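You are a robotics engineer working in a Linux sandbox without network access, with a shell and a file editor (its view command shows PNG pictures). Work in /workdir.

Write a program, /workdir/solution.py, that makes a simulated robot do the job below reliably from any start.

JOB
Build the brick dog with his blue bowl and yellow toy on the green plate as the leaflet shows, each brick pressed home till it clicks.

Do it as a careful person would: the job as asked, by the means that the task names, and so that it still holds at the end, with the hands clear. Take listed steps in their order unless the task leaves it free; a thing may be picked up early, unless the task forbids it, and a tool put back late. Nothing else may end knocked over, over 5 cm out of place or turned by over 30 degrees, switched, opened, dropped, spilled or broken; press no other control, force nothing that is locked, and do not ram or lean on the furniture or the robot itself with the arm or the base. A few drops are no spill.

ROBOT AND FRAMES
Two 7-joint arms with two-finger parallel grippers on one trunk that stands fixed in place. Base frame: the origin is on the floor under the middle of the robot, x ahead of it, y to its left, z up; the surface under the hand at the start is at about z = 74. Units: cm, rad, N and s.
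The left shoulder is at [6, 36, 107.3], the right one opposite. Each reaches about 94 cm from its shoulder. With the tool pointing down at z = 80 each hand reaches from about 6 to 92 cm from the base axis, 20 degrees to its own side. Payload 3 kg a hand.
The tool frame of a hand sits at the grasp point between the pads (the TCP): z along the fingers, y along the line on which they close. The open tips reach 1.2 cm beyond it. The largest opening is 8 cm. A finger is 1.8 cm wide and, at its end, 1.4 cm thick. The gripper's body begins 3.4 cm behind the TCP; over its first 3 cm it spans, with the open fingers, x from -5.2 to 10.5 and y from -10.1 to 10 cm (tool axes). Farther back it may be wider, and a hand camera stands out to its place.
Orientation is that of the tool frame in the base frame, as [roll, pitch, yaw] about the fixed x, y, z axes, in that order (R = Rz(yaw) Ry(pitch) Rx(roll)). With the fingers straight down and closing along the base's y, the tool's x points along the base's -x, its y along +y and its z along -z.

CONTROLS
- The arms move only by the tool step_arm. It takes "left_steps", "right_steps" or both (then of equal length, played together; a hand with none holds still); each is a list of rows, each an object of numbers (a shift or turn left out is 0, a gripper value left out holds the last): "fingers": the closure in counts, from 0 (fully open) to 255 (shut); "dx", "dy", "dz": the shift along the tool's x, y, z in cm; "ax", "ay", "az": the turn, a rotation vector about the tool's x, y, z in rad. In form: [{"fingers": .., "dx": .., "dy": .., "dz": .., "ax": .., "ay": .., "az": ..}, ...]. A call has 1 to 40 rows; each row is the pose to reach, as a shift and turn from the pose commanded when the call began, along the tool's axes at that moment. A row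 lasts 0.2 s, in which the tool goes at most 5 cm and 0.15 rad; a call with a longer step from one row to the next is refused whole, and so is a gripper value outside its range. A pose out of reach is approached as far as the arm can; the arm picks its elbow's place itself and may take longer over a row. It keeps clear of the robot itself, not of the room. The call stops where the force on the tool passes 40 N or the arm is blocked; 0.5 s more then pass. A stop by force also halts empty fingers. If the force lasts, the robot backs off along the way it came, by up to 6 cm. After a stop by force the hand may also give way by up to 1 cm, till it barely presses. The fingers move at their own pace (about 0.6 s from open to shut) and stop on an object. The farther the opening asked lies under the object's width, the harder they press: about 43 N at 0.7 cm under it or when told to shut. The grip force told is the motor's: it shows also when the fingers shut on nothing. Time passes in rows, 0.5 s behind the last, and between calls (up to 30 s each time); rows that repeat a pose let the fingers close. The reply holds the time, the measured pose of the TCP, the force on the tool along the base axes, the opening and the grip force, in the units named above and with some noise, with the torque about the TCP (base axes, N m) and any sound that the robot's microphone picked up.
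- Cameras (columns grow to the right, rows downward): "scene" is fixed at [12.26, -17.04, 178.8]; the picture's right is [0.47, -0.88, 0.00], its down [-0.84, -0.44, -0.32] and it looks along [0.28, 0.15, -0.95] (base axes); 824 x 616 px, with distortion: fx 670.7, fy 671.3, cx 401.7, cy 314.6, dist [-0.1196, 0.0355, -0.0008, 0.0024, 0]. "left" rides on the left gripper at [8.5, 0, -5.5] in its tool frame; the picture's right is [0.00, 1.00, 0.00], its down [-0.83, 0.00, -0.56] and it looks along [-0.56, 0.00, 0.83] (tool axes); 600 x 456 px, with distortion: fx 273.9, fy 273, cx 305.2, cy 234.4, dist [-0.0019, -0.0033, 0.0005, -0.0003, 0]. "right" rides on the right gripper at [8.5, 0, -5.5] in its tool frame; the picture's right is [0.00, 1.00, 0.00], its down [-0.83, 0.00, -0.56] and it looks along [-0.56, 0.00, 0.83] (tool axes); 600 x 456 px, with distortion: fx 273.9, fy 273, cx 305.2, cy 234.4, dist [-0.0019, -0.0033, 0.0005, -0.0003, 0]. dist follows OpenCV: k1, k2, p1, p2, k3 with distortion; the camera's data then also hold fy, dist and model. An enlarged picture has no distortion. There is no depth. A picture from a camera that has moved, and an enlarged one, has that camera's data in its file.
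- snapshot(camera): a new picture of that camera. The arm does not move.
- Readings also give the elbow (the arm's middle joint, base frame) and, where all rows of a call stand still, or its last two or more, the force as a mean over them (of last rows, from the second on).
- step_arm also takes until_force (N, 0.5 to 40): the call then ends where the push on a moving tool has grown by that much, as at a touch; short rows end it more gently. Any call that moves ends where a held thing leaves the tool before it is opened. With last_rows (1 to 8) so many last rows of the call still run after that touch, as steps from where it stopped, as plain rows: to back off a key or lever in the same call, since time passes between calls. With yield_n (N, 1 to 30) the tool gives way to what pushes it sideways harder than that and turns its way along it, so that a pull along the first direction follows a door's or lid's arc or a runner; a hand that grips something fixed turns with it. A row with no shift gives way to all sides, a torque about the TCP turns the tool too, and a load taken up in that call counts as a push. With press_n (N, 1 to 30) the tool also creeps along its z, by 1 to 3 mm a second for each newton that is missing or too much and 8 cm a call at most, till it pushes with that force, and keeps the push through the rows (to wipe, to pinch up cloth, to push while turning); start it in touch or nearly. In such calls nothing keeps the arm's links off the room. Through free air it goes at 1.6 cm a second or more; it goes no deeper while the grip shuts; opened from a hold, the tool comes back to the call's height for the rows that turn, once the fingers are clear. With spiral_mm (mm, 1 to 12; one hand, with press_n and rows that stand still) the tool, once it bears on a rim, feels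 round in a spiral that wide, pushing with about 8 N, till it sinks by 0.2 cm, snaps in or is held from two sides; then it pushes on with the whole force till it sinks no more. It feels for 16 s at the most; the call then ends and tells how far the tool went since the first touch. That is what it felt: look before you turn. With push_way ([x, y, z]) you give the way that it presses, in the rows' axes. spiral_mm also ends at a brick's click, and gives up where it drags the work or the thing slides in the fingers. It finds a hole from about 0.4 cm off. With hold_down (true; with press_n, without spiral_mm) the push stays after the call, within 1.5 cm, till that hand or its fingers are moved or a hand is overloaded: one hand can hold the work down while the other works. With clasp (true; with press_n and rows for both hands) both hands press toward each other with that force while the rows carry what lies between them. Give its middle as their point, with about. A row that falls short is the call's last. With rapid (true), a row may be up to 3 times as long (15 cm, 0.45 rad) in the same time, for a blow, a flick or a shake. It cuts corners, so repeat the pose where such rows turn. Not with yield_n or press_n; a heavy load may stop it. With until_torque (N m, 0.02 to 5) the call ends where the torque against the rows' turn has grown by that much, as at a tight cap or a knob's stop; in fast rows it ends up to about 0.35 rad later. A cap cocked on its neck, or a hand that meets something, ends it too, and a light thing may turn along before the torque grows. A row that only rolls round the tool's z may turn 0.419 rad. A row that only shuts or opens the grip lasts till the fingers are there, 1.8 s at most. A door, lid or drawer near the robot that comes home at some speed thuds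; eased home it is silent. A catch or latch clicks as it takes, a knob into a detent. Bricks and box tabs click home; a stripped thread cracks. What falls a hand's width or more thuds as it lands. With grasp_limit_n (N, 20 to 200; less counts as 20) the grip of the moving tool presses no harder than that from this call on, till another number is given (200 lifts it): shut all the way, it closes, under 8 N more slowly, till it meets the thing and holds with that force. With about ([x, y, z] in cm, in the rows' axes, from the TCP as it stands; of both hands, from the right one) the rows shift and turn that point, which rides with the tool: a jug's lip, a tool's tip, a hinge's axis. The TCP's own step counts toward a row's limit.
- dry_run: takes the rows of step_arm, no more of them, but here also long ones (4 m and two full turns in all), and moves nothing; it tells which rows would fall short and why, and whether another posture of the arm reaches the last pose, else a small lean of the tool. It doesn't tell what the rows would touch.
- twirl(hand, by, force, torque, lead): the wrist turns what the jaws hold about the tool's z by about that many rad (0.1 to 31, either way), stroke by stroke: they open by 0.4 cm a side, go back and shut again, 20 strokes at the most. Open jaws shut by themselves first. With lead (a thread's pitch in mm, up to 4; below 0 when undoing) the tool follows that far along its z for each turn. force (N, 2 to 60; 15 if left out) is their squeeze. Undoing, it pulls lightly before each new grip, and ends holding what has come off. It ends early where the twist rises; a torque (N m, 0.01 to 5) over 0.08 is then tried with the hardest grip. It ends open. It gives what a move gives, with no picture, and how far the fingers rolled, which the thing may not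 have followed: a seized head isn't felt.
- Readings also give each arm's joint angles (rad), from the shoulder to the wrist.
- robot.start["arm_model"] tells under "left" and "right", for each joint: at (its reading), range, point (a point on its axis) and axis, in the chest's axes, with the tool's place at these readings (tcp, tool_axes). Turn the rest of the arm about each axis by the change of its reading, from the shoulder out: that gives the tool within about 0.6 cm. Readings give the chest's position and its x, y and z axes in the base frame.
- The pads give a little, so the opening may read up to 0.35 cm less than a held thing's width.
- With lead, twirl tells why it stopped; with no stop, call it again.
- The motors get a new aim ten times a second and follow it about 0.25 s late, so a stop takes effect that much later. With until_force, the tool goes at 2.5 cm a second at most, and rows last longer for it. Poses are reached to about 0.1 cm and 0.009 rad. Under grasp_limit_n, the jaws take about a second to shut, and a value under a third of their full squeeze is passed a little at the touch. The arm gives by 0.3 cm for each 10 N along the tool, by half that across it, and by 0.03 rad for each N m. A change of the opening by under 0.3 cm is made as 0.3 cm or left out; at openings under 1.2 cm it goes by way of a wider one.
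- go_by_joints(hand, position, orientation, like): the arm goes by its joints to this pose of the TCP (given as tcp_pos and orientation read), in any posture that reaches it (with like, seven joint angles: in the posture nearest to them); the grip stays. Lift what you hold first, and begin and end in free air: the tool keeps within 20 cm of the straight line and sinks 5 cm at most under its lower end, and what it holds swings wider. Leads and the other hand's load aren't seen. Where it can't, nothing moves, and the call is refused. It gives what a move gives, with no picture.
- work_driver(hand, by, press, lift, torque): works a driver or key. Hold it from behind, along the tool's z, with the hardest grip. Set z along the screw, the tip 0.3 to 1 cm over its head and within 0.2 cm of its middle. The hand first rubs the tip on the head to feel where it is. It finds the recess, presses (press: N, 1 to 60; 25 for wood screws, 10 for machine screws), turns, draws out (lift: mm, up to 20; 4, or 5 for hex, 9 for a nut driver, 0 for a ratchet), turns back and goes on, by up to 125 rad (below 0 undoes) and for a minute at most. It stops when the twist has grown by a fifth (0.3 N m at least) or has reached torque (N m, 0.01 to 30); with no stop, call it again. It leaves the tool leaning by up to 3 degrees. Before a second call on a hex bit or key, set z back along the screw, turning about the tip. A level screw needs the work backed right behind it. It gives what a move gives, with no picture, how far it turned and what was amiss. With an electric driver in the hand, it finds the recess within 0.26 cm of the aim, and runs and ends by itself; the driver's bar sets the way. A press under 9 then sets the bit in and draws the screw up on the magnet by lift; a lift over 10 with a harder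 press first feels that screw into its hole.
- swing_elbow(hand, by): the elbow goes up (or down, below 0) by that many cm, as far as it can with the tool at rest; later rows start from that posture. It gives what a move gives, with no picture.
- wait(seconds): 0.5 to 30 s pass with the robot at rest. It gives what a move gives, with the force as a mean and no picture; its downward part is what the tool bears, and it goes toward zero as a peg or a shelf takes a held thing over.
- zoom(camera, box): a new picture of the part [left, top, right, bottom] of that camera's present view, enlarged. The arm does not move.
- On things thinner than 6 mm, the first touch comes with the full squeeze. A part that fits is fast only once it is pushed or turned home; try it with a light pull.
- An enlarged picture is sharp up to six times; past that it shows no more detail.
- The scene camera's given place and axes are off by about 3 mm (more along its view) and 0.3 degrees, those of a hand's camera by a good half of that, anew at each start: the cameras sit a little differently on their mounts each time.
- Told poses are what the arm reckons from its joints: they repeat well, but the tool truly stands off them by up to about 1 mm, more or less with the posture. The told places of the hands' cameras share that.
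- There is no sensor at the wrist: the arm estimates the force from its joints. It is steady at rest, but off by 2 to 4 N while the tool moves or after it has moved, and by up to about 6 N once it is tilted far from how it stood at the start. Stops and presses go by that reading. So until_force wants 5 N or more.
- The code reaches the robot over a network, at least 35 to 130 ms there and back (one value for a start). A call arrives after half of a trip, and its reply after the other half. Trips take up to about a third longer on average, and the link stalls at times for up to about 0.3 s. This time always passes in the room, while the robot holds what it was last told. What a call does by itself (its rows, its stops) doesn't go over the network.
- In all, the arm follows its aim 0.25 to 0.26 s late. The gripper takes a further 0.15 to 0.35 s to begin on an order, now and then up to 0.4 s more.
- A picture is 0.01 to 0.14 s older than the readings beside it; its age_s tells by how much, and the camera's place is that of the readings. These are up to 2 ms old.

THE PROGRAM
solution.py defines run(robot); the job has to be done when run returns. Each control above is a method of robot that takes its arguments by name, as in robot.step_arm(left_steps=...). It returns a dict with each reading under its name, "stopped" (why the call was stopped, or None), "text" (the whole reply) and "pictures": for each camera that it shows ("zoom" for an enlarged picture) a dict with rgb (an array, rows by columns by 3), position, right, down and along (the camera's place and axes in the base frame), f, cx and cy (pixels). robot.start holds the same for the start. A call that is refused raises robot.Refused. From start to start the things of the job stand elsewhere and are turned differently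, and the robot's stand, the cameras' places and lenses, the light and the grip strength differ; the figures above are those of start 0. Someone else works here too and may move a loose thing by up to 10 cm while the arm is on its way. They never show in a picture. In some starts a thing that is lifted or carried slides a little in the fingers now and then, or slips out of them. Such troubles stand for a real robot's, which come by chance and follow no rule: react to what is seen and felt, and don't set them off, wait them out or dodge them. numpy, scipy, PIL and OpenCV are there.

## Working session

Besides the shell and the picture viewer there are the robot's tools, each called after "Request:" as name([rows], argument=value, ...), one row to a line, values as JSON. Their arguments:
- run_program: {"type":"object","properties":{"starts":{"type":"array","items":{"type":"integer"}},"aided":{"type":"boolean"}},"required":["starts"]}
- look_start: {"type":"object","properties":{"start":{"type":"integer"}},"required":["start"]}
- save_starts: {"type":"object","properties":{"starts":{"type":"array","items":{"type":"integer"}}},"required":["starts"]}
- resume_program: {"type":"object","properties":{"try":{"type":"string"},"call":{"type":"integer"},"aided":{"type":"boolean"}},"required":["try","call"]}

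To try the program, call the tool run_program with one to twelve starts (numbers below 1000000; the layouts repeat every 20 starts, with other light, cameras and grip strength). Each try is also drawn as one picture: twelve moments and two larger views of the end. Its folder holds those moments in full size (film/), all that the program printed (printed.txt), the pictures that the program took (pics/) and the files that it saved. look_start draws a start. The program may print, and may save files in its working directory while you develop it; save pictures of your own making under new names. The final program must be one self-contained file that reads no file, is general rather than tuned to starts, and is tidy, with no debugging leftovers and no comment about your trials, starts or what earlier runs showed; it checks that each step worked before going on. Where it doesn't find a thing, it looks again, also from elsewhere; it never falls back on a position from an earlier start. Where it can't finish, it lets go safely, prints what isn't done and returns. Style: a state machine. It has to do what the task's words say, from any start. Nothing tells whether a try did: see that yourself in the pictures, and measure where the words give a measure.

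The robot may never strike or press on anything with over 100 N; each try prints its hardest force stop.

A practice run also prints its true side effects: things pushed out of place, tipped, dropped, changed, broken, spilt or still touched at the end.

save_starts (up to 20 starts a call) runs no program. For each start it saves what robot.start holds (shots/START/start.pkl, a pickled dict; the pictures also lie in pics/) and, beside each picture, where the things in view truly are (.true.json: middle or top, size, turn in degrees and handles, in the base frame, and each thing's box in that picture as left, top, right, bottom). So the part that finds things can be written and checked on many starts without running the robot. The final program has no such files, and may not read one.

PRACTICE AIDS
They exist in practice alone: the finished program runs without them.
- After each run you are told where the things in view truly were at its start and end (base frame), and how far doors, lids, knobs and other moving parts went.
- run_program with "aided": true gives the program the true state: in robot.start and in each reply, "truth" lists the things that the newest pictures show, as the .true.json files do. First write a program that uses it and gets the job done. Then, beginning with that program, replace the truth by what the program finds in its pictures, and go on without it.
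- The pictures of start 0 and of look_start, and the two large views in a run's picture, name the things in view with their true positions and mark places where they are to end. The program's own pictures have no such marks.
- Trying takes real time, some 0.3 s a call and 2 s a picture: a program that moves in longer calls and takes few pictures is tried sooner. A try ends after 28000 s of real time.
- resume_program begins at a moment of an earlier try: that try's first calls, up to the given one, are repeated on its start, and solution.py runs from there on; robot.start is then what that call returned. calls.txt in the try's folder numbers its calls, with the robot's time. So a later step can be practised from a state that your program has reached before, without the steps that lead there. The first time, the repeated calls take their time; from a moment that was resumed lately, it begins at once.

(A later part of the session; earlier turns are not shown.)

Request:
run_program(starts=[1,3,6,8,10,11,13,16])

```text
start 1: the program ran to its end; ended at 907 s after 480 calls; force stops 0; side effects: none; picture: runs/026_start1/film.png
truly, at the start (base frame, cm): green base plate middle [41.7, -22.4, 74.5], turned -161.0 degrees; white two-by-two brick middle [57.0, -34.9, 75.2], turned -19.0 degrees; white two-by-two brick middle [57.0, -45.5, 75.2], turned -112.0 degrees; blue two-by-two brick middle [60.6, -19.3, 75.2], turned -25.0 degrees; yellow two-by-two brick middle [38.7, 7.7, 75.2], turned -64.0 degrees; brown two-by-eight building plate middle [68.1, -41.1, 74.5], turned -115.0 degrees; orange two-by-two building plate middle [56.4, -2.6, 74.5], turned -121.0 degrees; brown two-by-four brick middle [39.6, -52.9, 75.2], turned 131.0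 degrees; white two-by-two brick middle [42.8, -39.8, 75.2], turned -97.0 degrees; brown two-by-two brick middle [45.4, -8.0, 75.2], turned -151.0 degrees; black two-by-two building plate middle [35.5, -9.4, 74.5], turned -112.0 degrees; red two-by-two building plate middle [44.6, -64.5, 74.5], turned 42.0 degrees; brown one-by-two brick middle [42.1, 14.1, 75.2], turned 147.0 degrees; beige two-by-three brick middle [64.7, 17.5, 75.2], turned -32.0 degrees; white one-by-two building plate middle [49.5, -47.9, 74.5], turned 5.0 degrees; black one-by-two building plate middle [58.6, 8.9, 74.5], turned -78.0 degrees
truly, at the end (base frame, cm): green base plate middle [41.7, -22.3, 74.5], turned -162.0 degrees; white two-by-two brick middle [38.7, -23.2, 75.8], turned 18.0 degrees; white two-by-two brick middle [57.0, -45.5, 75.2], turned -112.0 degrees; blue two-by-two brick middle [35.1, -27.7, 75.8], turned -162.0 degrees; yellow two-by-two brick middle [33.1, -21.6, 75.8], turned -72.0 degrees; brown two-by-eight building plate middle [40.1, -27.8, 75.5], turned -130.0 degrees; orange two-by-two building plate middle [35.1, -27.7, 77.1], turned -162.0 degrees; brown two-by-four brick middle [39.6, -52.9, 75.2], turned 131.0 degrees; white two-by-two brick middle [47.8, -20.3, 75.8], turned -72.0 degrees; brown two-by-two brick middle [45.4, -8.0, 75.2], turned -151.0 degrees; black two-by-two building plate middle [35.5, -9.4, 74.5], turned -112.0 degrees; red two-by-two building plate middle [44.6, -64.5, 74.5], turned 42.0 degrees; brown one-by-two brick middle [42.1, 14.1, 75.2], turned 147.0 degrees; beige two-by-three brick middle [64.7, 17.5, 75.2], turned -32.0 degrees; white one-by-two building plate middle [49.5, -47.9, 74.5], turned 5.0 degrees; black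 one-by-two building plate middle [58.6, 8.9, 74.5], turned -78.0 degrees
Not done, since too many tries. Still to go on: brown 2x8 plate, brown 2x4 brick, white 2x2 brick, brown 2x2 brick, black 2x2 plate, red 2x2 plate, brown 1x2 brick, beige 2x3 brick, white 1x2 plate, black 1x2 plate, brown 2x2 brick, black 1x2 brick.

start 3: the program ran to its end; ended at 964 s after 721 calls; force stops 0; side effects: none; picture: runs/026_start3/film.png
truly, at the start (base frame, cm): green base plate middle [46.5, -10.5, 74.5], turned -107.0 degrees; white two-by-two brick middle [61.4, -22.4, 75.2], turned 169.0 degrees; white two-by-two brick middle [42.2, -58.2, 75.2], turned 158.0 degrees; blue two-by-two brick middle [43.1, -38.9, 75.2], turned 113.0 degrees; yellow two-by-two brick middle [62.0, 17.5, 75.2], turned -173.0 degrees; brown two-by-eight building plate middle [43.4, -27.8, 74.5], turned -159.0 degrees; orange two-by-two building plate middle [43.6, 14.7, 74.5], turned 65.0 degrees; brown two-by-four brick middle [45.5, -49.0, 75.2], turned -170.0 degrees; white two-by-two brick middle [35.0, -4.4, 75.2], turned 159.0 degrees; brown two-by-two brick middle [33.1, 14.9, 75.2], turned 130.0 degrees; black two-by-two building plate middle [33.4, 7.0, 74.5], turned 34.0 degrees; red two-by-two building plate middle [72.1, -29.7, 74.5], turned 15.0 degrees; brown one-by-two brick middle [57.4, 3.0, 75.2], turned 35.0 degrees; beige two-by-three brick middle [52.0, 13.2, 75.2], turned -10.0 degrees; white one-by-two building plate middle [63.1, -31.4, 74.5], turned 151.0 degrees; black one-by-two building plate middle [39.4, 19.7, 74.5], turned -23.0 degrees
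truly, at the end (base frame, cm): green base plate middle [46.7, -11.0, 74.5], turned -108.0 degrees; white two-by-two brick middle [45.7, -14.0, 75.8], turned 162.0 degrees; white two-by-two brick middle [46.7, -11.0, 78.4], turned -108.0 degrees; blue two-by-two brick middle [47.3, -19.6, 75.8], turned 72.0 degrees; yellow two-by-two brick middle [41.2, -17.6, 75.8], turned 72.0 degrees; brown two-by-eight building plate middle [47.2, -9.5, 77.1], turned -108.0 degrees; orange two-by-two building plate middle [47.3, -19.6, 77.1], turned 72.0 degrees; brown two-by-four brick middle [48.2, -6.4, 78.4], turned -108.0 degrees; white two-by-two brick middle [48.7, -4.9, 75.8], turned 162.0 degrees; brown two-by-two brick middle [45.7, -14.0, 78.4], turned 72.0 degrees; black two-by-two building plate middle [47.7, -7.9, 79.7], turned -18.0 degrees; red two-by-two building plate middle [45.7, -14.0, 79.7], turned -108.0 degrees; brown one-by-two brick middle [48.9, -4.1, 80.3], turned 162.0 degrees; beige two-by-three brick middle [45.5, -14.8, 80.9], turned -108.0 degrees; white one-by-two building plate middle [48.9, -4.1, 81.6], turned -18.0 degrees; black one-by-two building plate middle [45.0, -16.3, 82.2], turned -18.0 degrees
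Not done, since no free spot on the table. Still to go on: brown 2x2 brick, black 1x2 brick.

start 6: the program ran to its end; ended at 701 s after 393 calls; force stops 0; side effects: none; picture: runs/026_start6/film.png
truly, at the start (base frame, cm): green base plate middle [47.2, -16.0, 74.5], turned 162.0 degrees; white two-by-two brick middle [38.3, -44.8, 75.2], turned -4.0 degrees; white two-by-two brick middle [33.0, -19.6, 75.2], turned -100.0 degrees; blue two-by-two brick middle [46.5, -28.0, 75.2], turned 108.0 degrees; yellow two-by-two brick middle [63.6, -2.6, 75.2], turned 132.0 degrees; brown two-by-eight building plate middle [52.3, -34.9, 74.5], turned -162.0 degrees; orange two-by-two building plate middle [40.6, 30.6, 74.5], turned -64.0 degrees; brown two-by-four brick middle [33.5, -37.8, 75.2], turned -42.0 degrees; white two-by-two brick middle [39.9, -2.6, 75.2], turned 112.0 degrees; brown two-by-two brick middle [49.3, -3.5, 75.2], turned -161.0 degrees; black two-by-two building plate middle [39.9, 7.9, 74.5], turned -112.0 degrees; red two-by-two building plate middle [53.6, -49.5, 74.5], turned 21.0 degrees; brown one-by-two brick middle [44.3, 17.0, 75.2], turned -157.0 degrees; beige two-by-three brick middle [50.1, 3.4, 75.2], turned -18.0 degrees; white one-by-two building plate middle [55.0, -4.6, 74.5], turned 8.0 degrees; black one-by-two building plate middle [48.2, 10.4, 74.5], turned 96.0 degrees
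truly, at the end (base frame, cm): green base plate middle [47.3, -15.8, 74.5], turned 164.0 degrees; white two-by-two brick middle [38.3, -44.8, 75.2], turned -4.0 degrees; white two-by-two brick middle [53.4, -17.6, 75.8], turned -16.0 degrees; blue two-by-two brick middle [38.7, -16.7, 75.8], turned -106.0 degrees; yellow two-by-two brick middle [40.5, -10.6, 75.8], turned 164.0 degrees; brown two-by-eight building plate middle [39.3, -13.7, 77.1], turned -179.0 degrees; orange two-by-two building plate middle [38.7, -16.7, 77.1], turned -106.0 degrees; brown two-by-four brick middle [33.5, -37.8, 75.2], turned -42.0 degrees; white two-by-two brick middle [44.2, -15.0, 75.8], turned 74.0 degrees; brown two-by-two brick middle [49.3, -3.5, 75.2], turned -161.0 degrees; black two-by-two building plate middle [39.9, 7.9, 74.5], turned -112.0 degrees; red two-by-two building plate middle [53.6, -49.5, 74.5], turned 21.0 degrees; brown one-by-two brick middle [44.3, 17.0, 75.2], turned -157.0 degrees; beige two-by-three brick middle [50.1, 3.4, 75.2], turned -18.0 degrees; white one-by-two building plate middle [55.0, -4.6, 74.5], turned 8.0 degrees; black one-by-two building plate middle [48.2, 10.4, 74.5], turned 96.0 degrees
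Not done, since too many tries. Still to go on: brown 2x8 plate, brown 2x4 brick, white 2x2 brick, brown 2x2 brick, black 2x2 plate, red 2x2 plate, brown 1x2 brick, beige 2x3 brick, white 1x2 plate, black 1x2 plate, brown 2x2 brick, black 1x2 brick.

start 8: the program ran to its end; ended at 1037 s after 893 calls; force stops 0; side effects: none; picture: runs/026_start8/film.png
truly, at the start (base frame, cm): green base plate middle [42.0, -13.4, 74.5], turned -92.0 degrees; white two-by-two brick middle [44.8, -37.4, 75.2], turned -160.0 degrees; white two-by-two brick middle [59.6, -38.6, 75.2], turned 132.0 degrees; blue two-by-two brick middle [32.3, -55.9, 75.2], turned 26.0 degrees; yellow two-by-two brick middle [52.3, -5.8, 75.2], turned -98.0 degrees; brown two-by-eight building plate middle [56.2, -22.1, 74.5], turned 114.0 degrees; orange two-by-two building plate middle [51.6, 11.2, 74.5], turned 62.0 degrees; brown two-by-four brick middle [30.6, -20.2, 75.2], turned 48.0 degrees; white two-by-two brick middle [33.8, -32.7, 75.2], turned 15.0 degrees; brown two-by-two brick middle [34.5, 1.9, 75.2], turned -164.0 degrees; black two-by-two building plate middle [34.5, 30.0, 74.5], turned -118.0 degrees; red two-by-two building plate middle [52.2, -49.6, 74.5], turned -32.0 degrees; brown one-by-two brick middle [54.5, 3.7, 75.2], turned 171.0 degrees; beige two-by-three brick middle [38.5, 14.2, 75.2], turned 82.0 degrees; white one-by-two building plate middle [46.2, -47.5, 74.5], turned 176.0 degrees; black one-by-two building plate middle [30.9, 14.3, 74.5], turned -38.0 degrees
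truly, at the end (base frame, cm): green base plate middle [35.4, -9.2, 74.5], turned -108.0 degrees; white two-by-two brick middle [37.2, -3.1, 76.0], turned -108.0 degrees; white two-by-two brick middle [34.2, -12.2, 76.0], turned 162.0 degrees; blue two-by-two brick middle [35.9, -17.8, 75.8], turned 72.0 degrees; yellow two-by-two brick middle [29.8, -15.8, 75.8], turned -108.0 degrees; brown two-by-eight building plate middle [35.5, -7.6, 77.3], turned -108.0 degrees; orange two-by-two building plate middle [35.9, -17.8, 77.1], turned 162.0 degrees; brown two-by-four brick middle [36.4, -4.5, 78.6], turned 72.0 degrees; white two-by-two brick middle [34.8, -9.0, 78.6], turned -18.0 degrees; brown two-by-two brick middle [33.8, -12.1, 78.6], turned 162.0 degrees; black two-by-two building plate middle [35.7, -5.9, 79.8], turned -108.0 degrees; brown one-by-two brick middle [33.6, 21.0, 74.8], turned 152.0 degrees; beige two-by-three brick middle [33.2, -12.7, 81.1], turned -108.0 degrees; white one-by-two building plate middle [48.3, 30.0, 74.5], turned -90.0 degrees; black one-by-two building plate middle [31.3, -2.4, 74.6], turned 177.0 degrees; brown two-by-two brick middle [43.4, 25.8, 75.2], turned 39.0 degrees
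Not done, since too many tries. Still to go on: black 1x2 plate, brown 2x2 brick, black 1x2 brick.

start 10: the program ran to its end; ended at 1193 s after 903 calls; force stops 0; side effects: none; picture: runs/026_start10/film.png
truly, at the start (base frame, cm): green base plate middle [62.7, -17.0, 74.5], turned 87.0 degrees; white two-by-two brick middle [43.6, -23.9, 75.2], turned -50.0 degrees; white two-by-two brick middle [54.7, 5.9, 75.2], turned 123.0 degrees; blue two-by-two brick middle [36.8, -6.8, 75.2], turned 53.0 degrees; yellow two-by-two brick middle [35.3, -0.6, 75.2], turned 53.0 degrees; brown two-by-eight building plate middle [50.6, -28.7, 74.5], turned 92.0 degrees; orange two-by-two building plate middle [40.8, 48.1, 74.5], turned 48.0 degrees; brown two-by-four brick middle [46.8, 5.8, 75.2], turned -149.0 degrees; white two-by-two brick middle [46.6, -12.1, 75.2], turned 92.0 degrees; brown two-by-two brick middle [54.4, 33.4, 75.2], turned -146.0 degrees; black two-by-two building plate middle [44.9, 14.7, 74.5], turned 46.0 degrees; red two-by-two building plate middle [29.8, -9.9, 74.5], turned -16.0 degrees; brown one-by-two brick middle [61.3, 11.1, 75.2], turned 149.0 degrees; beige two-by-three brick middle [37.6, 18.0, 75.2], turned -2.0 degrees; white one-by-two building plate middle [41.3, -18.1, 74.5], turned 96.0 degrees; black one-by-two building plate middle [60.2, 22.7, 74.5], turned -72.0 degrees
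truly, at the end (base frame, cm): green base plate middle [62.4, -17.4, 74.5], turned 86.0 degrees; white two-by-two brick middle [62.2, -20.5, 75.8], turned -94.0 degrees; white two-by-two brick middle [62.4, -17.4, 78.4], turned -94.0 degrees; blue two-by-two brick middle [65.1, -25.6, 75.8], turned -94.0 degrees; yellow two-by-two brick middle [58.7, -25.1, 75.8], turned 86.0 degrees; brown two-by-eight building plate middle [62.5, -15.8, 77.1], turned 86.0 degrees; orange two-by-two building plate middle [65.1, -25.6, 77.1], turned -94.0 degrees; brown two-by-four brick middle [62.7, -12.6, 78.4], turned -94.0 degrees; white two-by-two brick middle [62.9, -11.0, 75.8], turned 86.0 degrees; brown two-by-two brick middle [62.2, -20.5, 78.4], turned 86.0 degrees; black two-by-two building plate middle [62.6, -14.2, 79.7], turned -94.0 degrees; red two-by-two building plate middle [62.2, -20.6, 79.7], turned 86.0 degrees; brown one-by-two brick middle [62.9, -10.2, 80.3], turned 176.0 degrees; beige two-by-three brick middle [62.2, -21.4, 80.9], turned 86.0 degrees; white one-by-two building plate middle [62.9, -10.2, 81.6], turned -4.0 degrees; black one-by-two building plate middle [62.1, -23.0, 82.2], turned -4.0 degrees
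The dog, his bowl and his toy are built.

start 11: the program ran to its end; ended at 1116 s after 762 calls; force stops 0; side effects: none; picture: runs/026_start11/film.png
truly, at the start (base frame, cm): green base plate middle [41.9, -31.3, 74.5], turned -175.0 degrees; white two-by-two brick middle [51.0, -1.4, 75.2], turned -18.0 degrees; white two-by-two brick middle [27.8, -33.1, 75.2], turned -45.0 degrees; blue two-by-two brick middle [57.7, -33.1, 75.2], turned -35.0 degrees; yellow two-by-two brick middle [28.9, -0.4, 75.2], turned -51.0 degrees; brown two-by-eight building plate middle [41.8, -47.7, 74.5], turned 169.0 degrees; orange two-by-two building plate middle [35.7, 30.3, 74.5], turned -38.0 degrees; brown two-by-four brick middle [47.7, -18.0, 75.2], turned 162.0 degrees; white two-by-two brick middle [40.6, -3.3, 75.2], turned -120.0 degrees; brown two-by-two brick middle [58.4, -0.7, 75.2], turned -92.0 degrees; black two-by-two building plate middle [31.6, 6.1, 74.5], turned -171.0 degrees; red two-by-two building plate middle [54.8, -46.7, 74.5], turned -169.0 degrees; brown one-by-two brick middle [36.5, 16.7, 75.2], turned 96.0 degrees; beige two-by-three brick middle [46.3, 14.9, 75.2], turned -52.0 degrees; white one-by-two building plate middle [37.1, -19.5, 74.5], turned 169.0 degrees; black one-by-two building plate middle [41.0, 2.7, 74.5], turned 141.0 degrees
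truly, at the end (base frame, cm): green base plate middle [41.7, -31.2, 74.5], turned -172.0 degrees; white two-by-two brick middle [44.9, -30.8, 75.8], turned -82.0 degrees; white two-by-two brick middle [41.7, -31.2, 78.4], turned 98.0 degrees; blue two-by-two brick middle [49.2, -27.0, 75.8], turned 8.0 degrees; yellow two-by-two brick middle [50.0, -33.3, 75.8], turned -82.0 degrees; brown two-by-eight building plate middle [40.1, -31.4, 77.1], turned -172.0 degrees; orange two-by-two building plate middle [49.2, -27.0, 77.1], turned -82.0 degrees; brown two-by-four brick middle [36.9, -31.9, 78.4], turned -172.0 degrees; white two-by-two brick middle [35.3, -32.1, 75.8], turned -172.0 degrees; brown two-by-two brick middle [44.8, -30.8, 82.9], turned 98.0 degrees; black two-by-two building plate middle [38.5, -31.7, 79.6], turned 98.0 degrees; red two-by-two building plate middle [44.9, -30.8, 79.7], turned -172.0 degrees; brown one-by-two brick middle [34.6, -32.2, 80.3], turned 98.0 degrees; beige two-by-three brick middle [45.6, -30.7, 80.9], turned -172.0 degrees; white one-by-two building plate middle [34.6, -32.2, 81.6], turned 98.0 degrees; black one-by-two building plate middle [47.2, -30.5, 82.2], turned 98.0 degrees
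The dog, his bowl and his toy are built.

start 13: the program ran to its end; ended at 1066 s after 755 calls; force stops 0; side effects: brick dog on the floor; picture: runs/026_start13/film.png
truly, at the start (base frame, cm): green base plate middle [46.2, -14.8, 74.5], turned -166.0 degrees; white two-by-two brick middle [65.2, -25.4, 75.2], turned -6.0 degrees; white two-by-two brick middle [37.7, -54.1, 75.2], turned -149.0 degrees; blue two-by-two brick middle [33.1, -37.8, 75.2], turned 173.0 degrees; yellow two-by-two brick middle [69.8, 4.0, 75.2], turned -70.0 degrees; brown two-by-eight building plate middle [54.3, -52.0, 74.5], turned -173.0 degrees; orange two-by-two building plate middle [44.2, -33.7, 74.5], turned -177.0 degrees; brown two-by-four brick middle [46.0, -43.7, 75.2], turned -46.0 degrees; white two-by-two brick middle [33.4, -26.8, 75.2], turned -59.0 degrees; brown two-by-two brick middle [61.1, 14.1, 75.2], turned -127.0 degrees; black two-by-two building plate middle [61.0, 1.0, 74.5], turned -3.0 degrees; red two-by-two building plate middle [35.4, -45.3, 74.5], turned 67.0 degrees; brown one-by-two brick middle [41.0, -1.5, 75.2], turned 43.0 degrees; beige two-by-three brick middle [49.2, 23.6, 75.2], turned 68.0 degrees; white one-by-two building plate middle [65.1, -34.8, 74.5], turned -176.0 degrees; black one-by-two building plate middle [39.7, 16.3, 74.5], turned 12.0 degrees
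truly, at the end (base frame, cm): green base plate middle [46.3, -14.0, 74.5], turned -165.0 degrees; white two-by-two brick middle [43.2, -14.8, 75.8], turned -75.0 degrees; white two-by-two brick middle [46.3, -14.0, 78.4], turned -75.0 degrees; blue two-by-two brick middle [39.4, -19.2, 75.8], turned 15.0 degrees; yellow two-by-two brick middle [37.8, -13.0, 75.8], turned -75.0 degrees; brown two-by-eight building plate middle [47.9, -13.6, 77.1], turned -165.0 degrees; orange two-by-two building plate middle [39.4, -19.2, 77.1], turned -165.0 degrees; brown two-by-four brick middle [51.0, -12.8, 78.4], turned 15.0 degrees; white two-by-two brick middle [52.5, -12.4, 75.8], turned -75.0 degrees; brown two-by-two brick middle [61.1, 14.1, 75.2], turned -127.0 degrees; black two-by-two building plate middle [49.4, -13.2, 79.7], turned 15.0 degrees; red two-by-two building plate middle [43.2, -14.9, 79.7], turned 105.0 degrees; brown one-by-two brick middle [53.3, -12.2, 80.3], turned 105.0 degrees; beige two-by-three brick middle [42.4, -15.1, 80.9], turned 15.0 degrees; white one-by-two building plate middle [53.3, -12.2, 81.6], turned 105.0 degrees; black one-by-two building plate middle [27.4, -19.6, 0.5], turned -149.0 degrees
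Not done, since too many tries. Still to go on: black 1x2 plate, brown 2x2 brick, black 1x2 brick.

start 16: the program ran to its end; ended at 351 s after 317 calls; force stops 0; side effects: none; picture: runs/026_start16/film.png
truly, at the start (base frame, cm): green base plate middle [49.5, -18.6, 74.5], turned -25.0 degrees; white two-by-two brick middle [71.7, -33.6, 75.2], turned 149.0 degrees; white two-by-two brick middle [76.1, -41.1, 75.2], turned -148.0 degrees; blue two-by-two brick middle [54.5, -32.3, 75.2], turned -153.0 degrees; yellow two-by-two brick middle [68.0, -11.8, 75.2], turned 3.0 degrees; brown two-by-eight building plate middle [73.0, -21.0, 74.5], turned -148.0 degrees; orange two-by-two building plate middle [49.1, -0.5, 74.5], turned 150.0 degrees; brown two-by-four brick middle [44.4, -37.3, 75.2], turned 166.0 degrees; white two-by-two brick middle [47.3, -49.9, 75.2], turned 76.0 degrees; brown two-by-two brick middle [47.2, 30.7, 75.2], turned 85.0 degrees; black two-by-two building plate middle [53.2, 6.4, 74.5], turned -16.0 degrees; red two-by-two building plate middle [63.7, -41.2, 74.5], turned 11.0 degrees; brown one-by-two brick middle [55.7, 11.2, 75.2], turned -13.0 degrees; beige two-by-three brick middle [58.7, -2.9, 75.2], turned -1.0 degrees; white one-by-two building plate middle [72.3, -4.3, 74.5], turned 33.0 degrees; black one-by-two building plate middle [70.0, 15.1, 74.5], turned 28.0 degrees
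truly, at the end (base frame, cm): green base plate middle [49.5, -18.5, 74.5], turned -24.0 degrees; white two-by-two brick middle [43.6, -15.8, 75.8], turned -114.0 degrees; white two-by-two brick middle [76.1, -41.1, 75.2], turned -148.0 degrees; blue two-by-two brick middle [58.1, -18.9, 75.8], turned -115.0 degrees; yellow two-by-two brick middle [55.4, -24.7, 75.8], turned 156.0 degrees; brown two-by-eight building plate middle [73.0, -21.0, 74.5], turned -148.0 degrees; orange two-by-two building plate middle [56.3, -21.6, 76.3], turned 151.0 degrees; brown two-by-four brick middle [44.4, -37.3, 75.2], turned 166.0 degrees; white two-by-two brick middle [52.4, -19.8, 75.8], turned 156.0 degrees; brown two-by-two brick middle [47.2, 30.7, 75.2], turned 85.0 degrees; black two-by-two building plate middle [53.2, 6.4, 74.5], turned -16.0 degrees; red two-by-two building plate middle [63.7, -41.2, 74.5], turned 11.0 degrees; brown one-by-two brick middle [55.7, 11.2, 75.2], turned -13.0 degrees; beige two-by-three brick middle [58.7, -2.9, 75.2], turned -1.0 degrees; white one-by-two building plate middle [72.3, -4.3, 74.5], turned 33.0 degrees; black one-by-two building plate middle [70.0, 15.1, 74.5], turned 28.0 degrees
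Not done, since no orange 2x2 plate is to be had. Still to go on: orange 2x2 plate, brown 2x8 plate, brown 2x4 brick, white 2x2 brick, brown 2x2 brick, black 2x2 plate, red 2x2 plate, brown 1x2 brick, beige 2x3 brick, white 1x2 plate, black 1x2 plate, brown 2x2 brick, black 1x2 brick.
```

```bash
cd /workdir; ls; ls src work; wc -l src/*
```

```text
__pycache__
build.sh
pics
runs
shots
solution.py
src
start0
work
src:
a_base.py
b_shape.py
c_view.py
d_find.py
e_model.py
f_room.py
g_arm.py
h_plan.py
i_job.py
z_dev.py

work:
_all.py
at.py
chkleaf.py
colstat.py
dr.py
dv.py
ed.py
fv.py
geo.py
leaflet.png
leaflet_s.png
lg.sh
lib0.py
m0.png
m1.png
m2.png
m3.png
m4.png
mkx.py
mont.py
plot.py
press.npy
sh.py
src_010
src_014
src_016
src_023
src_026
st.py
stitch.py
t1.py
t10.py
t10.txt
t11.py
t12.py
t13.py
t14.py
t15.py
t16.py
t17.py
t18.py
t19.py
t2.py
t20.py
t21.py
t22.py
t23.py
t24.py
t25.py
t26.py
t27.py
t28.py
t29.py
t3.py
t4.py
t5.py
t6.py
t7.py
t8.py
t9.py
truth.py
x1.py
x2.py
x3.py
x4.py
x5.py
x6.py
   146 src/a_base.py
   120 src/b_shape.py
   175 src/c_view.py
   320 src/d_find.py
   156 src/e_model.py
   144 src/f_room.py
   223 src/g_arm.py
   154 src/h_plan.py
   601 src/i_job.py
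    94 src/z_dev.py
  2133 total
```

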